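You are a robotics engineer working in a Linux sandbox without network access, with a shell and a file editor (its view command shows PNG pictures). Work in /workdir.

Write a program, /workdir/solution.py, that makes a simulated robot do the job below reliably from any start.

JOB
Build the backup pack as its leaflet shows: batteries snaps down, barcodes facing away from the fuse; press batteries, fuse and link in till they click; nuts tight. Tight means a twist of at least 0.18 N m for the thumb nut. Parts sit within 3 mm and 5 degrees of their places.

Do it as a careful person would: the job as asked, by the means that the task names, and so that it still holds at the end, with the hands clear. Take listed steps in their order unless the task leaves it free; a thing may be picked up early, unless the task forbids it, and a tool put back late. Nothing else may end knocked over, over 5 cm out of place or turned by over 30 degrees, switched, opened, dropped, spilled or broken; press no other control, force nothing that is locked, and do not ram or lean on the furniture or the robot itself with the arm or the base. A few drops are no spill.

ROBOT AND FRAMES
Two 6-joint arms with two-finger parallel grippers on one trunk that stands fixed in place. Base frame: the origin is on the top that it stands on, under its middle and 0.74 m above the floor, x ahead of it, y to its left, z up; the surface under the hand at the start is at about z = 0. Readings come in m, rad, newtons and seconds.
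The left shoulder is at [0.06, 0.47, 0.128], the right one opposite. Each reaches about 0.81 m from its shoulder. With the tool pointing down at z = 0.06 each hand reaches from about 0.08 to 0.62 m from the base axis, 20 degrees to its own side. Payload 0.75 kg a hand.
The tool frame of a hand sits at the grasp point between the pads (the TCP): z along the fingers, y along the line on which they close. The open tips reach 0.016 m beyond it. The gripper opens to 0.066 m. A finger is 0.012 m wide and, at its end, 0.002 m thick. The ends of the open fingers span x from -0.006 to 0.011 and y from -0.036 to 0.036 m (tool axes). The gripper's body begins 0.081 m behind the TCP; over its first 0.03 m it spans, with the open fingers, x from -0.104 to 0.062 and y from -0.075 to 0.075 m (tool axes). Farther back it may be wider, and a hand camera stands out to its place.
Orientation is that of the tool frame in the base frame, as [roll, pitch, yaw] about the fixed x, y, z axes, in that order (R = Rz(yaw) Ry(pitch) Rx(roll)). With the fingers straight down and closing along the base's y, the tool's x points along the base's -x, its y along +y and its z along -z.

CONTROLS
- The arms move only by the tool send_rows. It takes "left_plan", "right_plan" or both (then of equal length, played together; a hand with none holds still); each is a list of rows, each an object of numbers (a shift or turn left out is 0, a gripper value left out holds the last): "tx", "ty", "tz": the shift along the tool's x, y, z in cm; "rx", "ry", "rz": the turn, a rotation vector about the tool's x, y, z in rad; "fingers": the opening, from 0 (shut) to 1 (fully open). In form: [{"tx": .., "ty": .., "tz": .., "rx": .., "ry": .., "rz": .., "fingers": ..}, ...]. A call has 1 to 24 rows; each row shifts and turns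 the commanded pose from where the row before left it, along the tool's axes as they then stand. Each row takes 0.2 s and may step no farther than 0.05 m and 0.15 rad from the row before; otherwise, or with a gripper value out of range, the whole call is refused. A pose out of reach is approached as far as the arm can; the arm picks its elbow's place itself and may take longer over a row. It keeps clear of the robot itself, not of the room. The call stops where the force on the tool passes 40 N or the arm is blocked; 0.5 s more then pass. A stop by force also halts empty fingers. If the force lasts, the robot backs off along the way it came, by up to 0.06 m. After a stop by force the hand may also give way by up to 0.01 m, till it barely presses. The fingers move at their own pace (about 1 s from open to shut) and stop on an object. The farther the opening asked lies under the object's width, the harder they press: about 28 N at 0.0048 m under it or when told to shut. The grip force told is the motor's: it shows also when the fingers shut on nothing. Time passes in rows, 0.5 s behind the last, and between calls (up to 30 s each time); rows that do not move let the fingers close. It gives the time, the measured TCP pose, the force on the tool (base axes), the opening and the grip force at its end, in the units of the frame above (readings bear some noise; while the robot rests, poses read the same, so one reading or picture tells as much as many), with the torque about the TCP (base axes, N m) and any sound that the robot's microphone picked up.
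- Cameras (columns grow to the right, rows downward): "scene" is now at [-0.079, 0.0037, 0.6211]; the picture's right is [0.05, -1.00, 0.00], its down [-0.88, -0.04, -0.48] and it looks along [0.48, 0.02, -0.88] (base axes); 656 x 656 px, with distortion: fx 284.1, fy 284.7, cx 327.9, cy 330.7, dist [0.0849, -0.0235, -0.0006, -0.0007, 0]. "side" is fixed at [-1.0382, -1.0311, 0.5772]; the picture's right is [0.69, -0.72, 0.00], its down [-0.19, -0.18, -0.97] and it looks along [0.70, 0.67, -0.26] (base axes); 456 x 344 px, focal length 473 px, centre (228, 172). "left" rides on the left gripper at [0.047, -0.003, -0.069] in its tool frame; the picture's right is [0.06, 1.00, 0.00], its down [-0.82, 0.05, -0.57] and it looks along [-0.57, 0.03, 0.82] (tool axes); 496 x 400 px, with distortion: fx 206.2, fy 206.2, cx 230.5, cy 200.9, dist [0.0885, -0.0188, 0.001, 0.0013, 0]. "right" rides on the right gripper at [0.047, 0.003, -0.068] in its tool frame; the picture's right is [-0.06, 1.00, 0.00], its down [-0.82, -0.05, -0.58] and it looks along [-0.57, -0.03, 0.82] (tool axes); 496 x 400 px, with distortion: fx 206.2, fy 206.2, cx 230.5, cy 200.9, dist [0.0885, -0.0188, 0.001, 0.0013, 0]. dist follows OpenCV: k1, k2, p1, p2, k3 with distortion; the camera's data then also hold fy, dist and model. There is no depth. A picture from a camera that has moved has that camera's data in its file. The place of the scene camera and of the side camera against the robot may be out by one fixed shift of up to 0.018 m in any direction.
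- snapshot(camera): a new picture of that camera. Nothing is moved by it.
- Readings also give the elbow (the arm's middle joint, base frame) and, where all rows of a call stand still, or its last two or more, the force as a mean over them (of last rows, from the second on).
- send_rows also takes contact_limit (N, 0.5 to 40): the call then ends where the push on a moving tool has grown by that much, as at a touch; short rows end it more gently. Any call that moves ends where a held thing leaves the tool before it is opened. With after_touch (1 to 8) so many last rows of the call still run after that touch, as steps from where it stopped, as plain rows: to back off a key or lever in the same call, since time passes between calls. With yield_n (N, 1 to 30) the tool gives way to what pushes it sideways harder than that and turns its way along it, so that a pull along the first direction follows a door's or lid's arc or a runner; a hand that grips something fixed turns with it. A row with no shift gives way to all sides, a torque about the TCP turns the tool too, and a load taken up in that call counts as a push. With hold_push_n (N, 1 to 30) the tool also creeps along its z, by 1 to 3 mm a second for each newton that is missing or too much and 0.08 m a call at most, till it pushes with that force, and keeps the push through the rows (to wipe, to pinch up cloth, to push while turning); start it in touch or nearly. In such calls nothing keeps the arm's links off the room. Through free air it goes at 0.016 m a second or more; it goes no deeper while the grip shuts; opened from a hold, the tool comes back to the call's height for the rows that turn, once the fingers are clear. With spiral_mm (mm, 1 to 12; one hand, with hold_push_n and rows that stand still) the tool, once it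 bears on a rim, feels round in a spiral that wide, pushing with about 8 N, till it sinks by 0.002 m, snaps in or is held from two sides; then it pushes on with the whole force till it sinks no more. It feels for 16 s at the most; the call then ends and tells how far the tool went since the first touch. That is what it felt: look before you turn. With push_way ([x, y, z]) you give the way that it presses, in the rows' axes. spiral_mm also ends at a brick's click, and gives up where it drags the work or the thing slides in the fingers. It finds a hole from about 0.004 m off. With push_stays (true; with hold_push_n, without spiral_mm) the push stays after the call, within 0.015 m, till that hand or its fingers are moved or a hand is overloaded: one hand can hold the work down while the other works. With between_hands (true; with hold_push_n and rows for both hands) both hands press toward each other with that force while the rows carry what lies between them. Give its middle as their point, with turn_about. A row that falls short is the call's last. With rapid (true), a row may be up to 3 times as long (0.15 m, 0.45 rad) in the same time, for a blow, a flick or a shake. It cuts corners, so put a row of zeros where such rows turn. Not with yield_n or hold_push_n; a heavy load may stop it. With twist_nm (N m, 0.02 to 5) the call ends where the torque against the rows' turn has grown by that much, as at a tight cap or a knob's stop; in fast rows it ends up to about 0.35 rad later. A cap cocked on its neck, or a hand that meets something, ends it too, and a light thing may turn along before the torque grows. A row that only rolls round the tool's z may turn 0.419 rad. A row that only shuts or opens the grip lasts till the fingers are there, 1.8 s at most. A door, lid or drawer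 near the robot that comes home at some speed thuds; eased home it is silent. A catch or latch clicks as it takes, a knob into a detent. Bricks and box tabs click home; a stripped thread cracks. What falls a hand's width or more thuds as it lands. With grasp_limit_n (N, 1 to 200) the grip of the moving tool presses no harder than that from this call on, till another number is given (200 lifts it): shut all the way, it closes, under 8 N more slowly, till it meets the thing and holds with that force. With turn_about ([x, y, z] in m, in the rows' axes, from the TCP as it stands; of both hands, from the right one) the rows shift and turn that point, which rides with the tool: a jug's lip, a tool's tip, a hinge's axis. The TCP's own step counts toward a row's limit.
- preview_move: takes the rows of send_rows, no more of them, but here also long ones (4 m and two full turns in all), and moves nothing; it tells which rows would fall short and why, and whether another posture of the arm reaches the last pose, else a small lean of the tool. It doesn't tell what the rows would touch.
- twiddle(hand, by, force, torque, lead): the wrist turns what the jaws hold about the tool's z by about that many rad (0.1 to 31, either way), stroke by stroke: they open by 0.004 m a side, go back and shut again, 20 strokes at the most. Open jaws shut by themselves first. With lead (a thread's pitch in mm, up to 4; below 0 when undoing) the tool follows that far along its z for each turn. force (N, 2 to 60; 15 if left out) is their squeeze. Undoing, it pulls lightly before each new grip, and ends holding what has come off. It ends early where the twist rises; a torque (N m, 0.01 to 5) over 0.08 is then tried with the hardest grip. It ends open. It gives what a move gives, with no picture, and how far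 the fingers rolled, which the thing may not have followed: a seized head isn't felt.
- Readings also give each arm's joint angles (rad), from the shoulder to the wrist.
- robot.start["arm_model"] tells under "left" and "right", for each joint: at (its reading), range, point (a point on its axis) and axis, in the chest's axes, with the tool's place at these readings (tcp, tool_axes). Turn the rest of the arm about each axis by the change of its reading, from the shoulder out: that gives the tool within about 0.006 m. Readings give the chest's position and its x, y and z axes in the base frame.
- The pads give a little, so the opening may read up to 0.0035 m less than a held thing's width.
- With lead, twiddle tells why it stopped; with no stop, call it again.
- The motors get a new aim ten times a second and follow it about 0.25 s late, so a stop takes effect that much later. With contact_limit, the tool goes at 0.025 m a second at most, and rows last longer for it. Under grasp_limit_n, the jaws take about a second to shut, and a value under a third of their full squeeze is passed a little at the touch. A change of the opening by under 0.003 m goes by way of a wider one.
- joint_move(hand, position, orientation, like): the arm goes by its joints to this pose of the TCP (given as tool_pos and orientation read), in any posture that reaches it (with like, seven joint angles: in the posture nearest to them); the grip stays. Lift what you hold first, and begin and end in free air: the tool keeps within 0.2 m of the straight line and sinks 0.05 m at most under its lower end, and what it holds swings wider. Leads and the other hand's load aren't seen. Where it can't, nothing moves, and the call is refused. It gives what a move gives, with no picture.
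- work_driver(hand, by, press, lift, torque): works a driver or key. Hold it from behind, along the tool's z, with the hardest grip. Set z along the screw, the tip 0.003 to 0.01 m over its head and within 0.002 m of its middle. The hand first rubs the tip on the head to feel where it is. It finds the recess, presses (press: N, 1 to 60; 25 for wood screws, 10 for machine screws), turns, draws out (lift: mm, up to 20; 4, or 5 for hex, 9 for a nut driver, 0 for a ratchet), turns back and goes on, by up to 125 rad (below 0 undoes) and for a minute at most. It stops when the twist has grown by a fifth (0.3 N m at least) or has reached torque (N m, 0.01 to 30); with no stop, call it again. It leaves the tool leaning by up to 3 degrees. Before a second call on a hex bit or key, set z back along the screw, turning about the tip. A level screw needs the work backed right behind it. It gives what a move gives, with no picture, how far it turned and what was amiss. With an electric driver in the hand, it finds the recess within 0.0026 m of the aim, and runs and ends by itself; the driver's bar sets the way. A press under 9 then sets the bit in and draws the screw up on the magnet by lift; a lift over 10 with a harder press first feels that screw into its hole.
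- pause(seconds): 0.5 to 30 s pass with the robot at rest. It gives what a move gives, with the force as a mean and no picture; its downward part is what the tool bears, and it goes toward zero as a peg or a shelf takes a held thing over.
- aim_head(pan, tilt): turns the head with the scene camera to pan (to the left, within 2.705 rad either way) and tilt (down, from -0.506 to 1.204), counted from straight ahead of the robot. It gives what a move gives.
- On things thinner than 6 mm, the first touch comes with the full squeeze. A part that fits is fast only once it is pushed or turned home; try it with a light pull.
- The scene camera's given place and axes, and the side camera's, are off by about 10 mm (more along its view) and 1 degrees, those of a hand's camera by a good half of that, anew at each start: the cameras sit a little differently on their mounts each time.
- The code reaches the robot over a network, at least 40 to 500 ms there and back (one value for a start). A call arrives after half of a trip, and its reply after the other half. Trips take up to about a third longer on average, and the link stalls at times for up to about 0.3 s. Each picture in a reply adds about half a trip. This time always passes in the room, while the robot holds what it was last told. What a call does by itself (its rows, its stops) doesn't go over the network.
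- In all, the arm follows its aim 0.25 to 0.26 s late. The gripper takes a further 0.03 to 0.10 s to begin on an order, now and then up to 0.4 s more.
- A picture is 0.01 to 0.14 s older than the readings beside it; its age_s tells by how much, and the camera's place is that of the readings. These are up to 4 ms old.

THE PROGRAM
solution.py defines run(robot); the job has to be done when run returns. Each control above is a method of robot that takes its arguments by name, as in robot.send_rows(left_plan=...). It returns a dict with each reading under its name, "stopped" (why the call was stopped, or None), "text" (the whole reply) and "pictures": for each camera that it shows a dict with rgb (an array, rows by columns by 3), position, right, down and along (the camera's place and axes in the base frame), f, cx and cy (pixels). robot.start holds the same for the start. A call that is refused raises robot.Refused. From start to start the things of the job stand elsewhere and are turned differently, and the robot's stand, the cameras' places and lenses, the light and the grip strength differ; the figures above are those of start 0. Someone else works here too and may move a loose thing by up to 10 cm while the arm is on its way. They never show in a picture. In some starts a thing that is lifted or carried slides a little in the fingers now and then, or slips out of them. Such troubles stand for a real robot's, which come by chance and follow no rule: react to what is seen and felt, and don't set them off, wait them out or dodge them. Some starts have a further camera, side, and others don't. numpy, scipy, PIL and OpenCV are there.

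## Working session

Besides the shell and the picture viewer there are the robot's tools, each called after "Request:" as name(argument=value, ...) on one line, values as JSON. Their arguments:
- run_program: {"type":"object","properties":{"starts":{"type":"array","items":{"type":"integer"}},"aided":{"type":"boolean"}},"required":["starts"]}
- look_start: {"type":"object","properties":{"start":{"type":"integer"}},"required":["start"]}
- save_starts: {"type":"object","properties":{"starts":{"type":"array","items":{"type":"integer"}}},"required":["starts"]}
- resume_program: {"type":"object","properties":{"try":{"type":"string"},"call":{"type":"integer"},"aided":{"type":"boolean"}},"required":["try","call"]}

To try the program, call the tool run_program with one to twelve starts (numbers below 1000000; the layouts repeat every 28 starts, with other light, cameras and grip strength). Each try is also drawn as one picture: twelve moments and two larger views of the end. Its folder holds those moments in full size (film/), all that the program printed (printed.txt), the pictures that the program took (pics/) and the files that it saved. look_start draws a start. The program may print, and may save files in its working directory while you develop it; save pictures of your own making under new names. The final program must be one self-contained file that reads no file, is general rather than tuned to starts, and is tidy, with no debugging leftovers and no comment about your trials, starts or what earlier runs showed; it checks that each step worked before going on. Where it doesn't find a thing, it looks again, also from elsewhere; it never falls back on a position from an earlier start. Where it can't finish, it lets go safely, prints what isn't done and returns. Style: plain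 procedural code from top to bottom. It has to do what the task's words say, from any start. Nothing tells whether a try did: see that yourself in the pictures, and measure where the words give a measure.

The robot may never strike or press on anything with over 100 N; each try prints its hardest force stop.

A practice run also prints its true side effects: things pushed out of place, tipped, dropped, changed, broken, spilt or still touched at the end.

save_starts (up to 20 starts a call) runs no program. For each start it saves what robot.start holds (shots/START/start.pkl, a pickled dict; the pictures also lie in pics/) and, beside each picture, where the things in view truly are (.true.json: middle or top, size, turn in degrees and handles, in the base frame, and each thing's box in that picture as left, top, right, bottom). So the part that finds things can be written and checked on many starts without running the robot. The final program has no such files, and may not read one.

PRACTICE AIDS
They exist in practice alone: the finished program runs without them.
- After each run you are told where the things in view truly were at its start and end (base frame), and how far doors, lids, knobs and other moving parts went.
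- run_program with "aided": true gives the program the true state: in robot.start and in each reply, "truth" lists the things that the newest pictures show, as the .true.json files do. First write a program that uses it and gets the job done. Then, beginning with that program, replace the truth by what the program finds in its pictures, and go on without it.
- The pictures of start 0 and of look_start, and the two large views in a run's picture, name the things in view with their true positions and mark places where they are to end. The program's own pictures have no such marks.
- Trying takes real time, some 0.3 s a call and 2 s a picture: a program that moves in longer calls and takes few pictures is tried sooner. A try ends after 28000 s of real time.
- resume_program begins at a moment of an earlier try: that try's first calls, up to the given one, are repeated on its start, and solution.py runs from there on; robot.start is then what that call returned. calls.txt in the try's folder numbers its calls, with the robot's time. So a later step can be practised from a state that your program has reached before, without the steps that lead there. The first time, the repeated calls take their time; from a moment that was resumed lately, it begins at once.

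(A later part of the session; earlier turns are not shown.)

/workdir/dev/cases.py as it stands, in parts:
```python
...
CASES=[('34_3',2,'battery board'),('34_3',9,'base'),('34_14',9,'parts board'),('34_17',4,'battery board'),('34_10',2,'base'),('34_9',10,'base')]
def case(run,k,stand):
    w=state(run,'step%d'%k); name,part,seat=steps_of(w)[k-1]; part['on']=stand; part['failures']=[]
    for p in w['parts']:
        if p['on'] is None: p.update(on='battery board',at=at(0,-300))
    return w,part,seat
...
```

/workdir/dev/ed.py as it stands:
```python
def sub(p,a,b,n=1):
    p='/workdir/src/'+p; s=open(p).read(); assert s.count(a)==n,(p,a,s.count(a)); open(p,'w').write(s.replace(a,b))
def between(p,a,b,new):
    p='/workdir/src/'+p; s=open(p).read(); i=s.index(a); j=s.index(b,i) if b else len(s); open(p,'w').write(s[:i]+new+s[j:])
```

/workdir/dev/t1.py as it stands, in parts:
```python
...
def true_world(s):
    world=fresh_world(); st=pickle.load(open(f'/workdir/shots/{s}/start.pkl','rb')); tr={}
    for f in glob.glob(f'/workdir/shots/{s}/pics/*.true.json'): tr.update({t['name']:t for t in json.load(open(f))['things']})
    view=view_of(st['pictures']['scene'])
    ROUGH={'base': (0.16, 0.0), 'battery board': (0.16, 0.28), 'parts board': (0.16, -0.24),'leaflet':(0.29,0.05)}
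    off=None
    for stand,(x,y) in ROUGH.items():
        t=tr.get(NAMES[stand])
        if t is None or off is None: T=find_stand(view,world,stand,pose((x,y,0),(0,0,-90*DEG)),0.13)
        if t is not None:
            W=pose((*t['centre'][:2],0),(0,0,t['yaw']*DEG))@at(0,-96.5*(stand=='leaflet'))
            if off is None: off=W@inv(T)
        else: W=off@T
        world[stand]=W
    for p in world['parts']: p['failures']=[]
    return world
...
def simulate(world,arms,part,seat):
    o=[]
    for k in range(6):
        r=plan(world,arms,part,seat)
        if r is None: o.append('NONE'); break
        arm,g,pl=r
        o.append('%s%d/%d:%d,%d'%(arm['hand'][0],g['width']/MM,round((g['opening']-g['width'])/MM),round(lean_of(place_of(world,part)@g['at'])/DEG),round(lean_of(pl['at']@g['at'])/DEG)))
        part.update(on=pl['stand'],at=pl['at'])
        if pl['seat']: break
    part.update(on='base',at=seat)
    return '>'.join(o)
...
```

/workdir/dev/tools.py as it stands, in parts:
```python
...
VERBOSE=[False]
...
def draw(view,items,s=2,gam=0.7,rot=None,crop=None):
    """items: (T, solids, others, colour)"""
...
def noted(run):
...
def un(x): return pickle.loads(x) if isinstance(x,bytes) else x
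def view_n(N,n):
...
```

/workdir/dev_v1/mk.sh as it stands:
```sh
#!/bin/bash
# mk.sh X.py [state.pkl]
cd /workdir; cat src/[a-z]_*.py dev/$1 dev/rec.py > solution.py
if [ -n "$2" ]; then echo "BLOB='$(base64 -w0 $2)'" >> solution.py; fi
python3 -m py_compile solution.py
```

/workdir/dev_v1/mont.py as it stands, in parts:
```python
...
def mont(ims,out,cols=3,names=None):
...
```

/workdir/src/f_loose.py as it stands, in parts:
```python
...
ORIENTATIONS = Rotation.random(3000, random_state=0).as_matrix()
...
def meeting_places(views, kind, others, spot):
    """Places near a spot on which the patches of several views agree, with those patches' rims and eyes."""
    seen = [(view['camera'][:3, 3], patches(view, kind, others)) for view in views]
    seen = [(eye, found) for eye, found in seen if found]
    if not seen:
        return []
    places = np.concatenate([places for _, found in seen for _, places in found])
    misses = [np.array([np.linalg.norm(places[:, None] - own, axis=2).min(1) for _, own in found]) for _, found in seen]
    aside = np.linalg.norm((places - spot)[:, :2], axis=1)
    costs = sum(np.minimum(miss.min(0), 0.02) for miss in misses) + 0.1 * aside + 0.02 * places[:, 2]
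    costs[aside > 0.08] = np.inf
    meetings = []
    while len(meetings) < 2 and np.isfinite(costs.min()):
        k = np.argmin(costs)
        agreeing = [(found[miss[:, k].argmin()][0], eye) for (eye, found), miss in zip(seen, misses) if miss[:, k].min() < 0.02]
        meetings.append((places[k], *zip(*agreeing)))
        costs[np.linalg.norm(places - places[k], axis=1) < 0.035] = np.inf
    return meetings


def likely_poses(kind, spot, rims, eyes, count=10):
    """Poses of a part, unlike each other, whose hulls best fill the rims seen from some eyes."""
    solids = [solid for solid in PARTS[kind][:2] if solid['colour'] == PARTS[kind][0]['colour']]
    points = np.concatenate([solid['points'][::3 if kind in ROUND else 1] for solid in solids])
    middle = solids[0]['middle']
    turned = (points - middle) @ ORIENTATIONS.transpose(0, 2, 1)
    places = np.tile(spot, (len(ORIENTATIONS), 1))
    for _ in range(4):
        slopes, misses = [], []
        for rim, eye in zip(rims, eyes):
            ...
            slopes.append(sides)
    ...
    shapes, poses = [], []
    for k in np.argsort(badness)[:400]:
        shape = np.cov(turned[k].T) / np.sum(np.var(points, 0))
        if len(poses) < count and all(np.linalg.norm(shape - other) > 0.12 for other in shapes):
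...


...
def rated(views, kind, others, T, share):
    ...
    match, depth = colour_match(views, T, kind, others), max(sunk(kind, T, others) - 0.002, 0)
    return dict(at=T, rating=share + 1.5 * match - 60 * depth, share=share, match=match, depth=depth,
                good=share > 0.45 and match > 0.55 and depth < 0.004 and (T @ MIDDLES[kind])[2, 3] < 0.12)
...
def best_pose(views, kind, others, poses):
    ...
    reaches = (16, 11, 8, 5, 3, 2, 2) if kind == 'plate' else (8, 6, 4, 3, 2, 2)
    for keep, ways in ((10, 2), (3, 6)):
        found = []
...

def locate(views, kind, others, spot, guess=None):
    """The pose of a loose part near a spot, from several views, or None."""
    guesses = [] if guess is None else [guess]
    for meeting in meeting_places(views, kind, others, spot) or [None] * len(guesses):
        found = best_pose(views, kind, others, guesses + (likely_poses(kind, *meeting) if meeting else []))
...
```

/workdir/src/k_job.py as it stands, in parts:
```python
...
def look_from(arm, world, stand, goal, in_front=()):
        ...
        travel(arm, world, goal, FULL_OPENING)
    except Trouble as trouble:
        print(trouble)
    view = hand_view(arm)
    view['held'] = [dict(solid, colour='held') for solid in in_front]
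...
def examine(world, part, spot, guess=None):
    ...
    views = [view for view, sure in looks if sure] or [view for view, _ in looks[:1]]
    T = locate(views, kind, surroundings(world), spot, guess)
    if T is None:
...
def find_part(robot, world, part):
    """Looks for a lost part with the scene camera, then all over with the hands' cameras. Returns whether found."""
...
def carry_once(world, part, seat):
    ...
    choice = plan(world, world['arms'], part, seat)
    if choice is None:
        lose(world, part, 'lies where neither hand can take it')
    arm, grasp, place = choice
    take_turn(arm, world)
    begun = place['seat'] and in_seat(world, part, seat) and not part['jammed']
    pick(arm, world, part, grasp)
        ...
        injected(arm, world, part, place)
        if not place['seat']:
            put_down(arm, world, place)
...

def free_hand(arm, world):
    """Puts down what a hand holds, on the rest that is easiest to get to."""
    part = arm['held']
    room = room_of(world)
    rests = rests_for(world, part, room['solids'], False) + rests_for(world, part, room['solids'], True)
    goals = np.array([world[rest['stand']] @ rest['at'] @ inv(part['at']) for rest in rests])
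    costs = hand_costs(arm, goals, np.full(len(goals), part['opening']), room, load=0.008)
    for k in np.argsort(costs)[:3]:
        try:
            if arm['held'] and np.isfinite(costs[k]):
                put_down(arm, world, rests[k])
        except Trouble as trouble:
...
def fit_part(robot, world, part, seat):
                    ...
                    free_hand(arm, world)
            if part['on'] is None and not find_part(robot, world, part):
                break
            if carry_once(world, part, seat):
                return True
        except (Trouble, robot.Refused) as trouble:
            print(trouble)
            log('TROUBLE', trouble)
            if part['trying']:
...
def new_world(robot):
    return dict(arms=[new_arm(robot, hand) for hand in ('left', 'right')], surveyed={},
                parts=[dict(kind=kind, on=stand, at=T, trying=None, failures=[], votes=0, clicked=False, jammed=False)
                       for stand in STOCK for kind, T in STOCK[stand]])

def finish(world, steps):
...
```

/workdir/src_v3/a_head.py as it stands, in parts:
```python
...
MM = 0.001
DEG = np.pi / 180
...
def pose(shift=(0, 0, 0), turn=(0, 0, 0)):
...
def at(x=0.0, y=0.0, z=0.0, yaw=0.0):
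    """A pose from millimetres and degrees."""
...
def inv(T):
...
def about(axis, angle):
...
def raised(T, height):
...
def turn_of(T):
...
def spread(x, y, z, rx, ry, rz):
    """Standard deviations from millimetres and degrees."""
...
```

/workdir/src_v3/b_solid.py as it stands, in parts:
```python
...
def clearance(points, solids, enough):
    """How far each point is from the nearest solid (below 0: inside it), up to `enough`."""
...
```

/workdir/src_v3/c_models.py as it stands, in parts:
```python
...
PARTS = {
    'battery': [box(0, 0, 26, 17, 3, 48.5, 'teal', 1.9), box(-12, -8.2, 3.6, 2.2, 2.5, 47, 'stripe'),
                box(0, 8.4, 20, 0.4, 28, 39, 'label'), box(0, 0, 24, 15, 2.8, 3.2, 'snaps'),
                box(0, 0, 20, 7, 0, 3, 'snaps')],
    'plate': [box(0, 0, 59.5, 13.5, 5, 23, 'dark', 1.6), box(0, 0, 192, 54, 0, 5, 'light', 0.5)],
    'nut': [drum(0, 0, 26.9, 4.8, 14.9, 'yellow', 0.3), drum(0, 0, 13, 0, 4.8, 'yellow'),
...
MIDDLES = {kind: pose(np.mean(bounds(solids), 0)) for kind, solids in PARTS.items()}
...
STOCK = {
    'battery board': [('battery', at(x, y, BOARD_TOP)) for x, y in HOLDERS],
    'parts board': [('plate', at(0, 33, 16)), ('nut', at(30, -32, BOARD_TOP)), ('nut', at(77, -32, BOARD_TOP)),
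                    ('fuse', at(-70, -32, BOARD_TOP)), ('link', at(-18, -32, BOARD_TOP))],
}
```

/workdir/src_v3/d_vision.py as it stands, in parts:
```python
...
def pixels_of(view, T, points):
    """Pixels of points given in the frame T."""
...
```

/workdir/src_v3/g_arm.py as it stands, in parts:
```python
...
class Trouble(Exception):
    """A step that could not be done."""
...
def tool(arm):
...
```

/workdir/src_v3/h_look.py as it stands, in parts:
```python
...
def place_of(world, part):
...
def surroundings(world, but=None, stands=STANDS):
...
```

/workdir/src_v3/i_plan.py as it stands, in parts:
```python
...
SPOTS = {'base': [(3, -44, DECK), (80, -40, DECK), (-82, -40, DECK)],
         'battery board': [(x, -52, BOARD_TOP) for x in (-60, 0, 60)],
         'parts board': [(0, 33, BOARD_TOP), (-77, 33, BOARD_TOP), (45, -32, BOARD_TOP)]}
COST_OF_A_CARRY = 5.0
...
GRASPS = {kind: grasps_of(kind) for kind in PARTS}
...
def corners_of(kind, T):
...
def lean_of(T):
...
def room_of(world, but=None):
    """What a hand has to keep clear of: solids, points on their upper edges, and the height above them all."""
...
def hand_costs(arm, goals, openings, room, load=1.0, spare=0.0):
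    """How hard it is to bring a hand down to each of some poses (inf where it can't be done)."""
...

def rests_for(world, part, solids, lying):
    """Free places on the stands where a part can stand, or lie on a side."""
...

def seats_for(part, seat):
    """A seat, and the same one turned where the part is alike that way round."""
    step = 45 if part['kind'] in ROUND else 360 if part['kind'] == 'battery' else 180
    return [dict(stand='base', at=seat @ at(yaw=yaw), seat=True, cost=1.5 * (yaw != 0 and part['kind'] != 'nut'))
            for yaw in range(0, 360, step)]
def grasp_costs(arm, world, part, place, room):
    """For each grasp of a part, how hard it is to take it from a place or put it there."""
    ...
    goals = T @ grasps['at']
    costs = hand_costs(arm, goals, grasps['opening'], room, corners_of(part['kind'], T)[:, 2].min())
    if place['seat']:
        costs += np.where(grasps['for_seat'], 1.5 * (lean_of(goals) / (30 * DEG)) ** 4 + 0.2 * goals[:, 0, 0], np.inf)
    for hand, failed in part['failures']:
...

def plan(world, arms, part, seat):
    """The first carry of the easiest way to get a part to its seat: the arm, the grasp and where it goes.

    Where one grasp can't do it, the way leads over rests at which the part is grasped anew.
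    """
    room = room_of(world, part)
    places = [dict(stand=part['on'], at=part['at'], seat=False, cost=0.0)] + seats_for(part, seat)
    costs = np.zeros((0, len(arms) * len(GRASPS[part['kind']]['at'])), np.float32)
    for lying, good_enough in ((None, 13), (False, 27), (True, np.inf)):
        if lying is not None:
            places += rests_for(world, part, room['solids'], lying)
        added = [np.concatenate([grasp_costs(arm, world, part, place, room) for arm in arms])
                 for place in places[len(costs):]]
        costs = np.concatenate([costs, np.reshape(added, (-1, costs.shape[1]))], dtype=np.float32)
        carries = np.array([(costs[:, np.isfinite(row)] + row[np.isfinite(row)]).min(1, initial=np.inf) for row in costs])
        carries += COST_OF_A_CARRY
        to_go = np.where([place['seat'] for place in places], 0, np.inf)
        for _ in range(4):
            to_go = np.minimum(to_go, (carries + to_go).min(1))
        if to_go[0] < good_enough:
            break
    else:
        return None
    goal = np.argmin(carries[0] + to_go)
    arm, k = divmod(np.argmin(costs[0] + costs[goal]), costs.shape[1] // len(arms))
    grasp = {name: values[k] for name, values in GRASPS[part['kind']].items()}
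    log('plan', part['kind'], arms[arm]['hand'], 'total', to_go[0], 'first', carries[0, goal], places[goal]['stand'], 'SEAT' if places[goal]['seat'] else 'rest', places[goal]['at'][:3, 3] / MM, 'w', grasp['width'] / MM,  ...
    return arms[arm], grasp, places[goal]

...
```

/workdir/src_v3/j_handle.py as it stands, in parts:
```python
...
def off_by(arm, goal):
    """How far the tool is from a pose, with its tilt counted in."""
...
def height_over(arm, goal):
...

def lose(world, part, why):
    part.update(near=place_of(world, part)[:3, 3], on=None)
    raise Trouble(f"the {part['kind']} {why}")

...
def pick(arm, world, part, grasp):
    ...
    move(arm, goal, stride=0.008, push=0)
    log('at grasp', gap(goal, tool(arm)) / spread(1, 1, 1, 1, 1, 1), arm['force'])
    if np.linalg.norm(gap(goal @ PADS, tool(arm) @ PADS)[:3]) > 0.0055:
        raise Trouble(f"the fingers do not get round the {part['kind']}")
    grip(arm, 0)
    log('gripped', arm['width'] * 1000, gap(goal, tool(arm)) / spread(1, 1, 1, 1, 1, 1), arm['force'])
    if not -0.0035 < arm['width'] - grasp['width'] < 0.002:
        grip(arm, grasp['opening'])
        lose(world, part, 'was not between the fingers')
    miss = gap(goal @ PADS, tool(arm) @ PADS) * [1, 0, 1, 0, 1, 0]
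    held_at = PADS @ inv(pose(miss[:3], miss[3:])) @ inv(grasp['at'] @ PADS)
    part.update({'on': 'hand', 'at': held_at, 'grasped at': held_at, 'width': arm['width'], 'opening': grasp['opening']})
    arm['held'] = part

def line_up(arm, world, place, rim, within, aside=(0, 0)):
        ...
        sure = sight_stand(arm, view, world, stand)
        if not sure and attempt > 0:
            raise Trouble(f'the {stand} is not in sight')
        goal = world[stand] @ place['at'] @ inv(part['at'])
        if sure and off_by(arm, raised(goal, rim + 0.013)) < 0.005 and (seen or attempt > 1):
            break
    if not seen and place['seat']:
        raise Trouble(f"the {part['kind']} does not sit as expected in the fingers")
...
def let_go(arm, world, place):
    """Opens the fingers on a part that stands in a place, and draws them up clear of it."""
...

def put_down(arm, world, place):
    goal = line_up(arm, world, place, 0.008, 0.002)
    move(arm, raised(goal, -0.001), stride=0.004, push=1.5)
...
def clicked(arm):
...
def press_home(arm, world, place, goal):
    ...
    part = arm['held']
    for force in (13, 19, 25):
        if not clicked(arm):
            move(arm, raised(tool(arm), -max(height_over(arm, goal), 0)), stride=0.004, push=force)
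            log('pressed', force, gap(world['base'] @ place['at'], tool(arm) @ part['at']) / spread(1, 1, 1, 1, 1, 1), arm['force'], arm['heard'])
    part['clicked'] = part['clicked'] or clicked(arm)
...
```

```bash
cd /workdir/dev; cat > l4.py <<'E'
"""regression of locate on the recorded examinations"""
from tools import *
def views_before(N,n):
    out=[]; first=None
    for k in range(n-4,n):
        if k not in N or N[k][1]['what'][0]!='sight': continue
        v,T,so,_=view_n(N,k); w=N[k][1]['what']; g=w[4]*spread(1,1,1,1,1,1); pivot=T@inv(pose(g[:3],g[3:])); v['held']=[]
        if first is None: first=dict(v)
        if w[2]<0.45 or w[3]<45: continue
        v['camera']=pivot@inv(T)@v['camera']; out.append(v)
    return out or [first]
if __name__=='__main__':
  rng=np.random.default_rng(0)
  for run in sys.argv[1:]:
    N=noted(run); done=[]
    for n,(pic,kw,tr) in N.items():
        w=kw['what']
        if w[0]!='locate': continue
        kind=w[1]; s=w[-1][0]; T0=kw['T']; m=(T0@MIDDLES[kind])[:3,3]
        if not(s[0]>0.45 and s[1]>0.55) or any(np.linalg.norm(m-d)<0.004 for d in done): continue
        done.append(m); t=time.time()
        T=locate(views_before(N,n),kind,un(kw['others']),m+rng.normal(0,0.012,3))
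        print(run,n,kind,s,'NONE' if T is None else 'd %.1f mm, z-axis %.0f deg'%(np.linalg.norm((T@MIDDLES[kind])[:3,3]-m)/MM,np.degrees(np.arccos(np.clip(T[:3,2]@T0[:3,2],-1,1)))),'%.0fs'%(time.time()-t),flush=True)
E
cat > l5.py <<'E'
from l4 import *
VERBOSE[0]=True
for run,n,kind,spot in (('34_14',79,'battery',(190,-13,20)),('34_22',240,'plate',(208,39,16)),('34_22',246,'plate',(178,39,81))):
    N=noted(run); V=views_before(N,n); others=un(N[n][1]['others']); spot=np.array(spot)*MM
    print(run,n,len(V),[( (m[0]/MM).round(),len(m[1])) for m in meeting_places(V,kind,others,spot)])
    T=locate(V,kind,others,spot); print(None if T is None else ((T@MIDDLES[kind])[:3,3]/MM,T[:3,2]))
E
python3 l5.py; (timeout 500 python3 l4.py 34_3 34_14 34_17 > ../tmp/a.txt &  timeout 500 python3 l4.py 34_9 34_10 34_22 > ../tmp/b.txt; wait); cat ../tmp/a.txt ../tmp/b.txt | cut -c1-100
```

```text
34_14 79 4 [(array([156., -11., 100.]), 4), (array([189., -18.,  12.]), 1)]
locate battery [(0.78, 0.9, 0, 0), (0.77, 0.9, 0, 0), (0.77, 0.81, 0, 0), (0.82, 0.48, 0, 179)]
(array([154.18,  -9.74,  94.57]), array([0., 0., 1.]))
34_22 240 1 [(array([189.,  31.,  76.]), 1), (array([136.,  34.,  80.]), 1)]
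locate plate [(0.26, 0.27, 0, 18), (0.26, 0.27, 0, 18), (0.26, 0.27, 0, 18), (0.26, 0.27, 0, 18)]
locate plate [(0.4, 0.41, 1, 31), (0.41, 0.39, 0, 32), (0.41, 0.38, 0, 32), (0.36, 0.4, 0, 31)]
None
34_22 246 1 [(array([171.,  36.,  96.]), 1), (array([191.,  23.,  44.]), 1)]
locate plate [(0.98, 0.81, 0, 30), (0.98, 0.81, 0, 30), (0.98, 0.81, 0, 30), (0.98, 0.81, 0, 30)]
(array([170.05,  38.74,  93.44]), array([0.51, 0.01, 0.86]))
34_3 44 battery (0.71, 0.73, 0, 89) d 0.2 mm, z-axis 0 deg 9s
34_3 73 battery (0.9, 0.82, 0, 8) d 0.2 mm, z-axis 0 deg 10s
34_3 99 battery (0.78, 0.83, 0, 89) d 1.4 mm, z-axis 1 deg 9s
34_3 234 battery (0.77, 0.82, 0, 90) d 0.0 mm, z-axis 1 deg 7s
34_3 280 plate (0.86, 0.78, 0, 19) d 0.0 mm, z-axis 0 deg 50s
34_3 317 nut (0.84, 0.89, 0, 179) d 0.0 mm, z-axis 0 deg 4s
34_3 447 fuse (0.89, 0.89, 0, 90) d 0.1 mm, z-axis 0 deg 6s
34_3 480 link (0.81, 0.8, 0, 91) d 0.2 mm, z-axis 1 deg 4s
34_14 44 battery (0.7, 0.86, 0, 0) d 0.1 mm, z-axis 0 deg 6s
34_14 156 battery (0.84, 0.84, 0, 92) d 0.1 mm, z-axis 0 deg 5s
34_14 183 battery (0.84, 0.86, 0, 0) d 0.1 mm, z-axis 0 deg 3s
34_14 216 plate (0.96, 0.81, 0, 23) d 0.0 mm, z-axis 0 deg 27s
34_14 246 nut (0.74, 0.84, 0, 90) d 0.1 mm, z-axis 0 deg 3s
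34_14 291 nut (0.88, 0.85, 0, 178) d 0.0 mm, z-axis 0 deg 4s
34_14 306 nut (0.81, 0.82, 0, 179) d 0.1 mm, z-axis 0 deg 3s
34_14 420 fuse (0.77, 0.83, 0, 109) d 0.1 mm, z-axis 0 deg 7s
34_17 44 battery (0.82, 0.86, 0, 82) d 0.0 mm, z-axis 0 deg 7s
34_17 80 battery (0.79, 0.7, 0, 90) d 1.0 mm, z-axis 1 deg 9s
34_17 107 battery (0.8, 0.82, 0, 0) d 0.1 mm, z-axis 0 deg 6s
34_17 144 battery (0.68, 0.75, 0, 112) d 0.0 mm, z-axis 0 deg 5s
34_17 271 battery (0.79, 0.79, 0, 93) d 0.1 mm, z-axis 0 deg 8s
34_17 295 plate (0.91, 0.72, 0, 0) d 0.0 mm, z-axis 0 deg 30s
34_17 335 nut (0.79, 0.9, 0, 179) d 0.0 mm, z-axis 0 deg 3s
34_17 398 fuse (0.8, 0.85, 0, 98) d 0.0 mm, z-axis 0 deg 6s
34_17 458 link (0.59, 0.75, 0, 85) d 0.2 mm, z-axis 1 deg 4s
34_9 52 battery (0.85, 0.87, 0, 43) d 0.0 mm, z-axis 0 deg 7s
34_9 96 battery (0.65, 0.68, 0, 93) d 5.0 mm, z-axis 169 deg 9s
34_9 135 battery (0.79, 0.79, 0, 67) d 0.1 mm, z-axis 0 deg 9s
34_9 161 plate (0.85, 0.82, 0, 7) d 0.0 mm, z-axis 0 deg 60s
34_9 194 nut (0.58, 0.9, 0, 32) d 0.1 mm, z-axis 0 deg 2s
34_9 231 fuse (0.6, 0.82, 0, 126) d 4.0 mm, z-axis 37 deg 6s
34_9 242 fuse (0.68, 0.81, 1, 1) d 1.1 mm, z-axis 88 deg 6s
34_9 442 fuse (0.88, 0.88, 0, 87) d 0.0 mm, z-axis 0 deg 8s
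34_9 472 link (0.77, 0.79, 0, 99) d 2.7 mm, z-axis 4 deg 1s
34_9 510 link (0.92, 0.88, 0, 4) d 0.1 mm, z-axis 0 deg 4s
34_10 62 battery (0.84, 0.79, 0, 4) d 0.1 mm, z-axis 0 deg 8s
34_10 99 battery (0.76, 0.76, 0, 89) d 0.1 mm, z-axis 0 deg 7s
34_10 300 battery (0.76, 0.74, 0, 6) NONE 15s
34_10 584 plate (0.91, 0.74, 0, 0) d 0.0 mm, z-axis 0 deg 24s
34_10 605 nut (0.82, 0.9, 0, 0) d 0.1 mm, z-axis 1 deg 3s
34_10 758 nut (0.58, 0.79, 0, 35) d 0.5 mm, z-axis 6 deg 3s
34_10 813 fuse (0.87, 0.88, 0, 90) d 0.1 mm, z-axis 0 deg 5s
34_10 884 link (0.8, 0.81, 0, 86) d 0.1 mm, z-axis 1 deg 4s
34_10 934 link (0.77, 0.64, 0, 32) d 0.1 mm, z-axis 1 deg 4s
34_22 44 battery (0.91, 0.82, 0, 56) d 0.2 mm, z-axis 1 deg 10s
34_22 77 battery (0.88, 0.86, 0, 32) d 0.1 mm, z-axis 0 deg 8s
34_22 100 battery (0.81, 0.84, 0, 79) d 0.1 mm, z-axis 0 deg 8s
34_22 135 battery (0.81, 0.81, 0, 90) d 0.1 mm, z-axis 0 deg 9s
34_22 177 battery (0.79, 0.88, 0, 88) d 0.3 mm, z-axis 0 deg 8s
34_22 216 battery (0.89, 0.87, 0, 14) d 0.1 mm, z-axis 0 deg 6s
34_22 720 plate (0.68, 0.69, 20, 71) d 27.1 mm, z-axis 102 deg 31s
34_22 970 plate (0.76, 0.74, 0, 29) d 0.0 mm, z-axis 0 deg 62s
34_22 995 nut (0.81, 0.87, 0, 0) d 0.0 mm, z-axis 0 deg 3s
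34_22 1057 fuse (0.85, 0.87, 0, 91) d 0.1 mm, z-axis 1 deg 5s
```

```bash
cd /workdir/dev; cat > l6.py <<'E'
from l4 import *
VERBOSE[0]=True; ims=[]
for run,n in (('34_9',96),('34_10',300)):
    N=noted(run); V=views_before(N,n); kw=N[n][1]; kind=kw['what'][1]; others=un(kw['others']); T0=kw['T']; spot=(T0@MIDDLES[kind])[:3,3]
    print(run,n,len(V),kw['what'][-1],spot/MM,[( (m[0]/MM).round(),len(m[1])) for m in meeting_places(V,kind,others,spot)])
    T=locate(V,kind,others,spot); print(None if T is None else ((T@MIDDLES[kind])[:3,3]/MM,T[:3,2]),T0[:3,2])
    for v in V:
        u,w=pixels_of(v,np.eye(4),[spot])[0]; u=np.clip(u,70,426); w=np.clip(w,70,330)
        ims.append(draw(v,[(T0,PARTS[kind],others,(0,255,0))]+([] if T is None else [(T,PARTS[kind],others,(255,0,255))]),s=2.5,crop=(u-70,w-70,u+70,w+70)))
mont(ims,'/workdir/tmp/m.png',4,[str(i) for i in range(len(ims))])
E
python3 l6.py
```

```text
34_9 96 4 [(0.65, 0.68, 0, 93), (0.64, 0.67, 0, 103), (0.63, 0.66, 1, 95), (0.52, 0.64, 1, 72)] [225.05 158.04  11.35] [(array([226., 155.,  12.]), 4), (array([223., 139.,  44.]), 1)]
locate battery [(0.67, 0.69, 1, 75), (0.65, 0.68, 0, 93), (0.61, 0.67, 0, 101), (0.52, 0.64, 1, 72)]
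(array([229.9 , 158.15,  10.32]), array([-0.53, -0.81,  0.25])) [ 0.59  0.81 -0.06]
34_10 300 4 [(0.76, 0.74, 0, 6), (0.68, 0.69, 0, 6), (0.67, 0.39, 0, 172), (0.57, 0.4, 0, 173)] [215.44 -42.73  53.06] [(array([215., -44.,  60.]), 4), (array([197., -41., 100.]), 2)]
locate battery [(0.5, 0.47, 0, 91), (0.3, 0.46, 0, 103), (0.3, 0.41, 0, 87), (0.21, 0.45, 0, 107)]
locate battery [(0.14, 0.29, 0, 32), (0.15, 0.24, 0, 147), (0.05, 0.3, 0, 146), (0.03, 0.3, 0, 146)]
None [ 0.12 -0.02  0.99]
```

View /workdir/tmp/m.png

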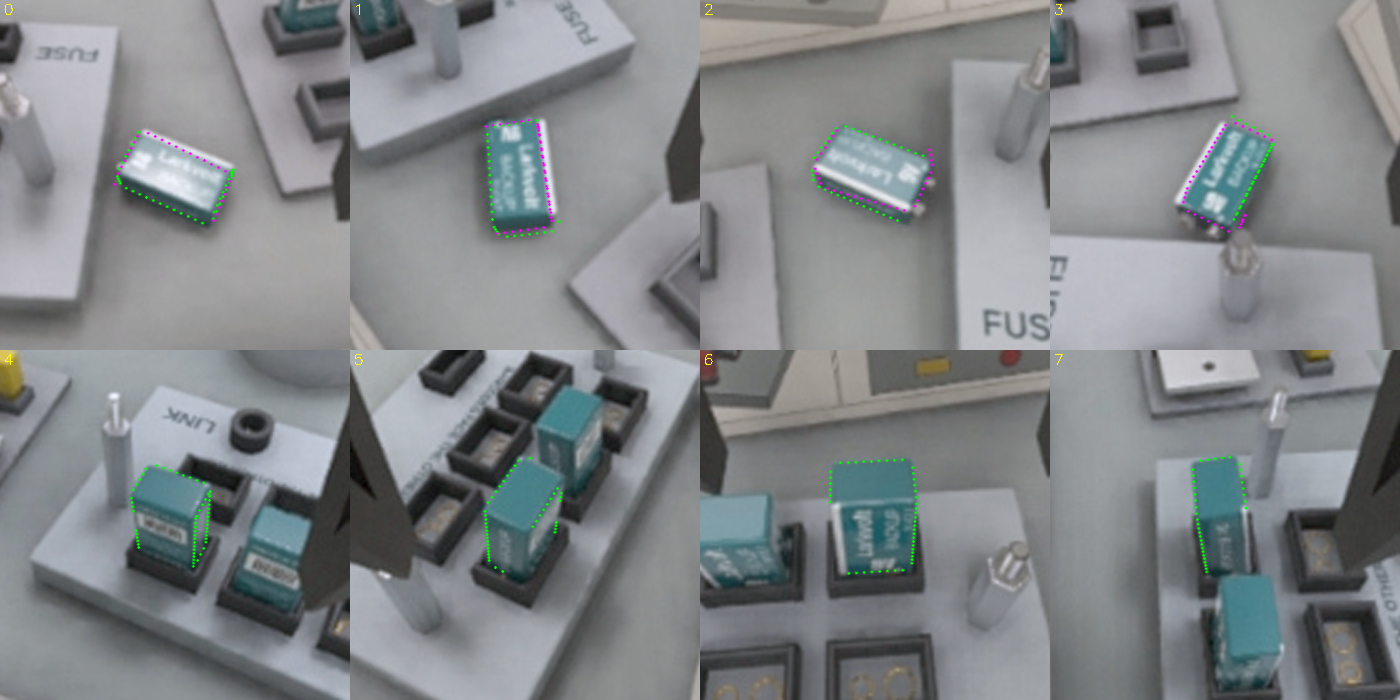

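```bash
cd /workdir/dev; python3 - <<'E'
from ed import *
sub('f_loose.py',"""        agreeing = [(found[miss[:, k].argmin()][0], eye) for (eye, found), miss in zip(seen, misses) if miss[:, k].min() < 0.02]
""","""        agreeing = [(np.concatenate([found[i][0] for i in np.flatnonzero(miss[:, k] < 0.02)]), eye)
                    for (eye, found), miss in zip(seen, misses) if miss[:, k].min() < 0.02]
""")
sub('f_loose.py',"""    return dict(at=T, rating=share + 1.5 * match - 60 * depth, share""","""    flat = np.exp((np.abs(T[2, :3]).max() - 1) / 0.012)
    return dict(at=T, rating=share + 1.5 * match - 60 * depth + 0.06 * flat, share""")
sub('f_loose.py',"""def locate(views, kind, others, spot, guess=None):
    \"\"\"The pose of a loose part near a spot, from several views, or None.\"\"\"
    guesses = [] if guess is None else [guess]
    for meeting in meeting_places(views, kind, others, spot) or [None] * len(guesses):""","""def locate(views, kind, others, spot, guesses=()):
    \"\"\"The pose of a loose part near a spot, from several views, or None.\"\"\"
    guesses = [T for T in guesses if np.linalg.norm(((T @ MIDDLES[kind])[:3, 3] - spot)[:2]) < 0.04]
    for meeting in meeting_places(views, kind, others, spot) or [None] * bool(guesses):""")
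sub('f_loose.py',"for keep, ways in ((10, 2), (3, 6)):","for keep, ways in ((12, 2), (3, 6)):")
sub('k_job.py',"T = locate(views, kind, surroundings(world), spot, guess)","T = locate(views, kind, surroundings(world), spot, [T for T in (guess, part['last at']) if T is not None])")
sub('k_job.py',"""dict(kind=kind, on=stand, at=T, trying=None, failures=[], votes=0, clicked=False, jammed=False)
""","""{'kind': kind, 'on': stand, 'at': T, 'last at': None, 'trying': None, 'failures': [],
                        'votes': 0, 'clicked': False, 'jammed': False, 'stuck': 0}
""")
# handling
sub('j_handle.py',"""    part.update(near=place_of(world, part)[:3, 3], on=None)
    raise Trouble(f"the {part['kind']} {why}")""","""    forget(world, part)
    raise Trouble(f"the {part['kind']} {why}")""")
sub('j_handle.py',"""def lose(world, part, why):""","""def forget(world, part):
    \"\"\"Has a part looked for anew before it is touched again.\"\"\"
    T = place_of(world, part)
    part.update({'on': None, 'last at': T, 'near': (T @ MIDDLES[part['kind']])[:3, 3]})


def lose(world, part, why):""")
sub('j_handle.py',"""    part.update({'on': 'hand', 'at': held_at, 'grasped at': held_at, 'width': arm['width'], 'opening': grasp['opening']})
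""","""    part.update({'on': 'hand', 'at': held_at, 'grasped at': held_at, 'last at': place_of(world, part),
                 'width': arm['width'], 'opening': grasp['opening']})
""")
sub('j_handle.py',"""        if not sure and attempt > 0:
            raise Trouble(f'the {stand} is not in sight')
        goal = world[stand] @ place['at'] @ inv(part['at'])
        if sure and off_by(arm, raised(goal, rim + 0.013)) < 0.005 and (seen or attempt > 1):
            break
""","""        if not sure and attempt > 0 and place['seat']:
            raise Trouble(f'the {stand} is not in sight')
        goal = world[stand] @ place['at'] @ inv(part['at'])
        if (sure or attempt > 0) and off_by(arm, raised(goal, rim + 0.013)) < 0.005 and (seen or attempt > 1):
            break
""")
sub('j_handle.py',"""    for force in (13, 19, 25):
        if not clicked(arm):
""","""    for force in (13, 19, 25):
        cocked = force > 13 and (height_over(arm, goal) > 0.004 or np.linalg.norm((tool(arm) - goal)[:2, 3]) > 0.005)
        if not clicked(arm) and not cocked:
""")
# planner
between('i_plan.py','def rests_for(','def seats_for(','''def rests_for(world, part, solids, way):
    """Free places on the stands where a part can be put down: 'upright', 'lying' on a side, or 'as it is'."""
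    kind = part['kind']
    if kind == 'plate':
        return [dict(stand='parts board', at=STOCK['parts board'][0][1] @ at(yaw=yaw), way=way, cost=0.0)
                for yaw in (0, 180) if way == 'upright']
    turns = {'upright': [np.eye(4)], 'lying': [about(0, np.pi / 2), about(0, -np.pi / 2)][:1 + (kind == 'battery')],
             'as it is': [pose(turn=turn_of(part['last at'] if part['on'] == 'hand' else part['at']))]}[way]
    rests = []
    for stand, turn in product(SPOTS, turns):
        T = turn @ inv(MIDDLES[kind])
        T = raised(T, -corners_of(kind, T)[:, 2].min() + (way != 'upright' and kind == 'battery') * 0.0019)
        for spot, yaw in product(SPOTS[stand], range(0, 360, 45)):
            rest = at(*spot, yaw) @ T
            points = corners_of(kind, world[stand] @ rest) + [0, 0, 0.004]
            points = np.concatenate([points, (points + points.mean(0)) / 2])
            if clearance(points, solids, 0.005).min() > 0.0035:
                rests.append(dict(stand=stand, at=rest, way=way, cost=0.0))
    return rests


''')
sub('i_plan.py',"seat=True, cost=1.5","way='seat', cost=1.5")
sub('i_plan.py',"    if place['seat']:\n","    if place['way'] == 'seat':\n")
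between('i_plan.py','def plan(','    goal = np.argmin(carries[0] + to_go)','''def plan(world, arms, part, seat):
    """The first carry of the easiest way to get a part to its seat: the arm, the grasp and where it goes.

    Where one grasp can't do it, the way leads over rests at which the part is grasped anew.
    Where no such way shows, the part is just taken to where there is room round it.
    """
    room = room_of(world, part)
    places = [dict(stand=part['on'], at=part['at'], way='start', cost=0.0)] + seats_for(part, seat)
    costs = np.zeros((0, len(arms) * len(GRASPS[part['kind']]['at'])), np.float32)
    for way, good_enough in ((None, 13), ('upright', 27), ('lying', 36), ('as it is', np.inf)):
        if way:
            places += rests_for(world, part, room['solids'], way)
        added = [np.concatenate([grasp_costs(arm, world, part, place, room) for arm in arms])
                 for place in places[len(costs):]]
        costs = np.concatenate([costs, np.reshape(added, (-1, costs.shape[1]))], dtype=np.float32)
        if not np.isfinite(costs[0].min()):
            return None
        carries = np.array([(costs[:, np.isfinite(row)] + row[np.isfinite(row)]).min(1, initial=np.inf) for row in costs])
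        carries += COST_OF_A_CARRY
        to_go = np.array([{'seat': 0, 'as it is': 60 - np.log1p(np.isfinite(row).sum())}.get(place['way'], np.inf)
                          for place, row in zip(places, costs)])
        for _ in range(4):
            to_go = np.minimum(to_go, (carries + to_go).min(1))
        if to_go[0] < good_enough:
            break
    else:
        return None
''')
sub('i_plan.py',"'SEAT' if places[goal]['seat'] else 'rest'","places[goal]['way']")
sub('i_plan.py',"""    costs = hand_costs(arm, goals, grasps['opening'], room, corners_of(part['kind'], T)[:, 2].min())
""","""    spare = -0.002 * part['stuck'] * (place['way'] == 'start')
    costs = hand_costs(arm, goals, grasps['opening'], room, corners_of(part['kind'], T)[:, 2].min(), spare)
""")
sub('j_handle.py',"attempt > 0 and place['seat']","attempt > 0 and place['way'] == 'seat'")
sub('j_handle.py',"if not seen and place['seat']:","if not seen and place['way'] == 'seat':")
sub('j_handle.py',"""arm['force'])
    let_go(arm, world, place)


def enter(""","""arm['force'])
    part = arm['held']
    let_go(arm, world, place)
    if unsure or place['way'] == 'as it is':
        forget(world, part)


def enter(""")
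sub('j_handle.py',"def put_down(arm, world, place):\n","def put_down(arm, world, place, unsure=False):\n    \"\"\"Sets the held part down on a rest. Where it may topple, or sat badly in the hand, it is looked at anew.\"\"\"\n")
sub('k_job.py',"""    if choice is None:
        lose(""","""    part['stuck'] = 0 if choice else part['stuck'] + 1
    if choice is None:
        lose(""")
sub('k_job.py',"begun = place['seat'] and","begun = place['way'] == 'seat' and")
sub('k_job.py',"if not place['seat']:","if place['way'] != 'seat':")
sub('k_job.py',"rests = rests_for(world, part, room['solids'], False) + rests_for(world, part, room['solids'], True)","rests = [rest for way in ('upright', 'lying', 'as it is') for rest in rests_for(world, part, room['solids'], way)]")
sub('k_job.py',"""    costs = hand_costs(arm, goals, np.full(len(goals), part['opening']), room, load=0.008)
""","""    costs = hand_costs(arm, goals, np.full(len(goals), part['opening']), room, load=0.008)
    costs += [5 * (rest['way'] != 'upright') for rest in rests]
""")
sub('k_job.py',"put_down(arm, world, rests[k])","put_down(arm, world, rests[k], unsure=True)")
sub('k_job.py',"""            if part['on'] is None and not find_part(robot, world, part):
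""","""            if part['stuck'] > 2 or (part['on'] is None and not find_part(robot, world, part)):
""")
sub('k_job.py',"except Trouble as trouble:\n        print(trouble)\n    finish(world, steps)","except (Trouble, robot.Refused) as trouble:\n        print(trouble)\n    finish(world, steps)")
sub('k_job.py',"""                free_hand(arm, world)
        except Trouble as trouble:""","""                free_hand(arm, world)
        except (Trouble, arm['robot'].Refused) as trouble:""")
sub('j_handle.py',"""                break
            except Trouble as trouble:""","""                break
            except (Trouble, arm['robot'].Refused) as trouble:""")
E
sed -i "s/pl\['seat'\]/pl['way']=='seat'/; s/p\['failures'\]=\[\]/p['failures']=[]/" t1.py
sed -i "s/part\['failures'\]=\[\]/part['failures']=[]; part['stuck']=0/" cases.py
grep -n "\['seat'\]" ../src/*.py drop.py; cat > cases2.py <<'E'
from cases import *
from t1 import simulate
for c in CASES:
    w,part,seat=case(*c); t=time.time(); o=[]
    for k in range(6):
        r=plan(w,w['arms'],part,seat)
        if r is None: o.append('NONE'); break
        arm,g,pl=r; o.append('%s%d:%d,%d %s@%s'%(arm['hand'][0],g['width']/MM,round(lean_of(place_of(w,part)@g['at'])/DEG),round(lean_of(pl['at']@g['at'])/DEG),pl['way'],pl['stand'][:5]))
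        part.update(on=pl['stand'],at=pl['at'])
        if pl['way']=='seat': break
    print(c,part['kind'],' > '.join(o),'%.0fs'%(time.time()-t),flush=True)
E
(python3 l6.py > ../tmp/a.txt 2>&1 &); timeout 570 python3 cases2.py; cat ../tmp/a.txt
```

```text
('34_3', 2, 'battery board') battery l16:17,17 as it is@base > r16:52,38 seat@base 44s
('34_3', 9, 'base') nut r27:8,8 as it is@parts > r27:45,45 lying@parts > l27:52,38 upright@batte > l27:0,0 seat@base 102s
('34_14', 9, 'parts board') nut r27:1,1 as it is@parts > r27:38,52 lying@parts > r27:45,45 upright@parts > r27:0,0 seat@base 129s
('34_17', 4, 'battery board') battery l26:0,0 seat@base 1s
('34_10', 2, 'base') battery l48:6,6 as it is@base > l16:45,45 upright@base > l26:0,0 seat@base 46s
('34_9', 10, 'base') fuse r34:9,9 as it is@parts > r32:44,52 upright@parts > r13:8,8 seat@base 60s
34_9 96 4 [(0.65, 0.68, 0, 93), (0.64, 0.67, 0, 103), (0.63, 0.66, 1, 95), (0.52, 0.64, 1, 72)] [225.05 158.04  11.35] [(array([226., 155.,  12.]), 4), (array([223., 139.,  44.]), 1)]
locate battery [(0.65, 0.68, 0, 93), (0.67, 0.69, 1, 75), (0.61, 0.67, 0, 101), (0.51, 0.6, 0, 92)]
(array([225.08, 158.12,  11.48]), array([ 0.59,  0.81, -0.06])) [ 0.59  0.81 -0.06]
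34_10 300 4 [(0.76, 0.74, 0, 6), (0.68, 0.69, 0, 6), (0.67, 0.39, 0, 172), (0.57, 0.4, 0, 173)] [215.44 -42.73  53.06] [(array([215., -44.,  60.]), 4), (array([197., -41., 100.]), 2)]
locate battery [(0.5, 0.47, 0, 91), (0.3, 0.46, 0, 103), (0.3, 0.41, 0, 87), (0.15, 0.52, 0, 80)]
locate battery [(0.14, 0.29, 0, 32), (0.15, 0.24, 0, 147), (0.05, 0.3, 0, 146), (0.03, 0.3, 0, 146)]
None [ 0.12 -0.02  0.99]
```

```bash
cd /workdir/dev; python3 - <<'E'
from ed import *
sub('f_loose.py',"""    for k in np.argsort(badness)[:400]:
""","""    for k in [np.argmin(badness + (ORIENTATIONS[:, 2, 2] < 0.97)), *np.argsort(badness)[:400]]:
""")
sub('f_loose.py','''"""Poses of a part, unlike each other, whose hulls best fill the rims seen from some eyes."""''','''"""Poses of a part, unlike each other and one of them upright, whose hulls best fill the rims seen from some eyes."""''')
E
python3 l6.py | tail -3; cd ..; dev/mk.sh none.py
```

```text
34_10 300 4 [(0.76, 0.74, 0, 6), (0.68, 0.69, 0, 6), (0.67, 0.39, 0, 172), (0.57, 0.4, 0, 173)] [215.44 -42.73  53.06] [(array([215., -44.,  60.]), 4), (array([197., -41., 100.]), 2)]
locate battery [(0.76, 0.73, 0, 7), (0.68, 0.67, 0, 7), (0.67, 0.39, 0, 171), (0.59, 0.4, 0, 173)]
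(array([215.39, -42.67,  53.13]), array([ 0.12, -0.02,  0.99])) [ 0.12 -0.02  0.99]
```

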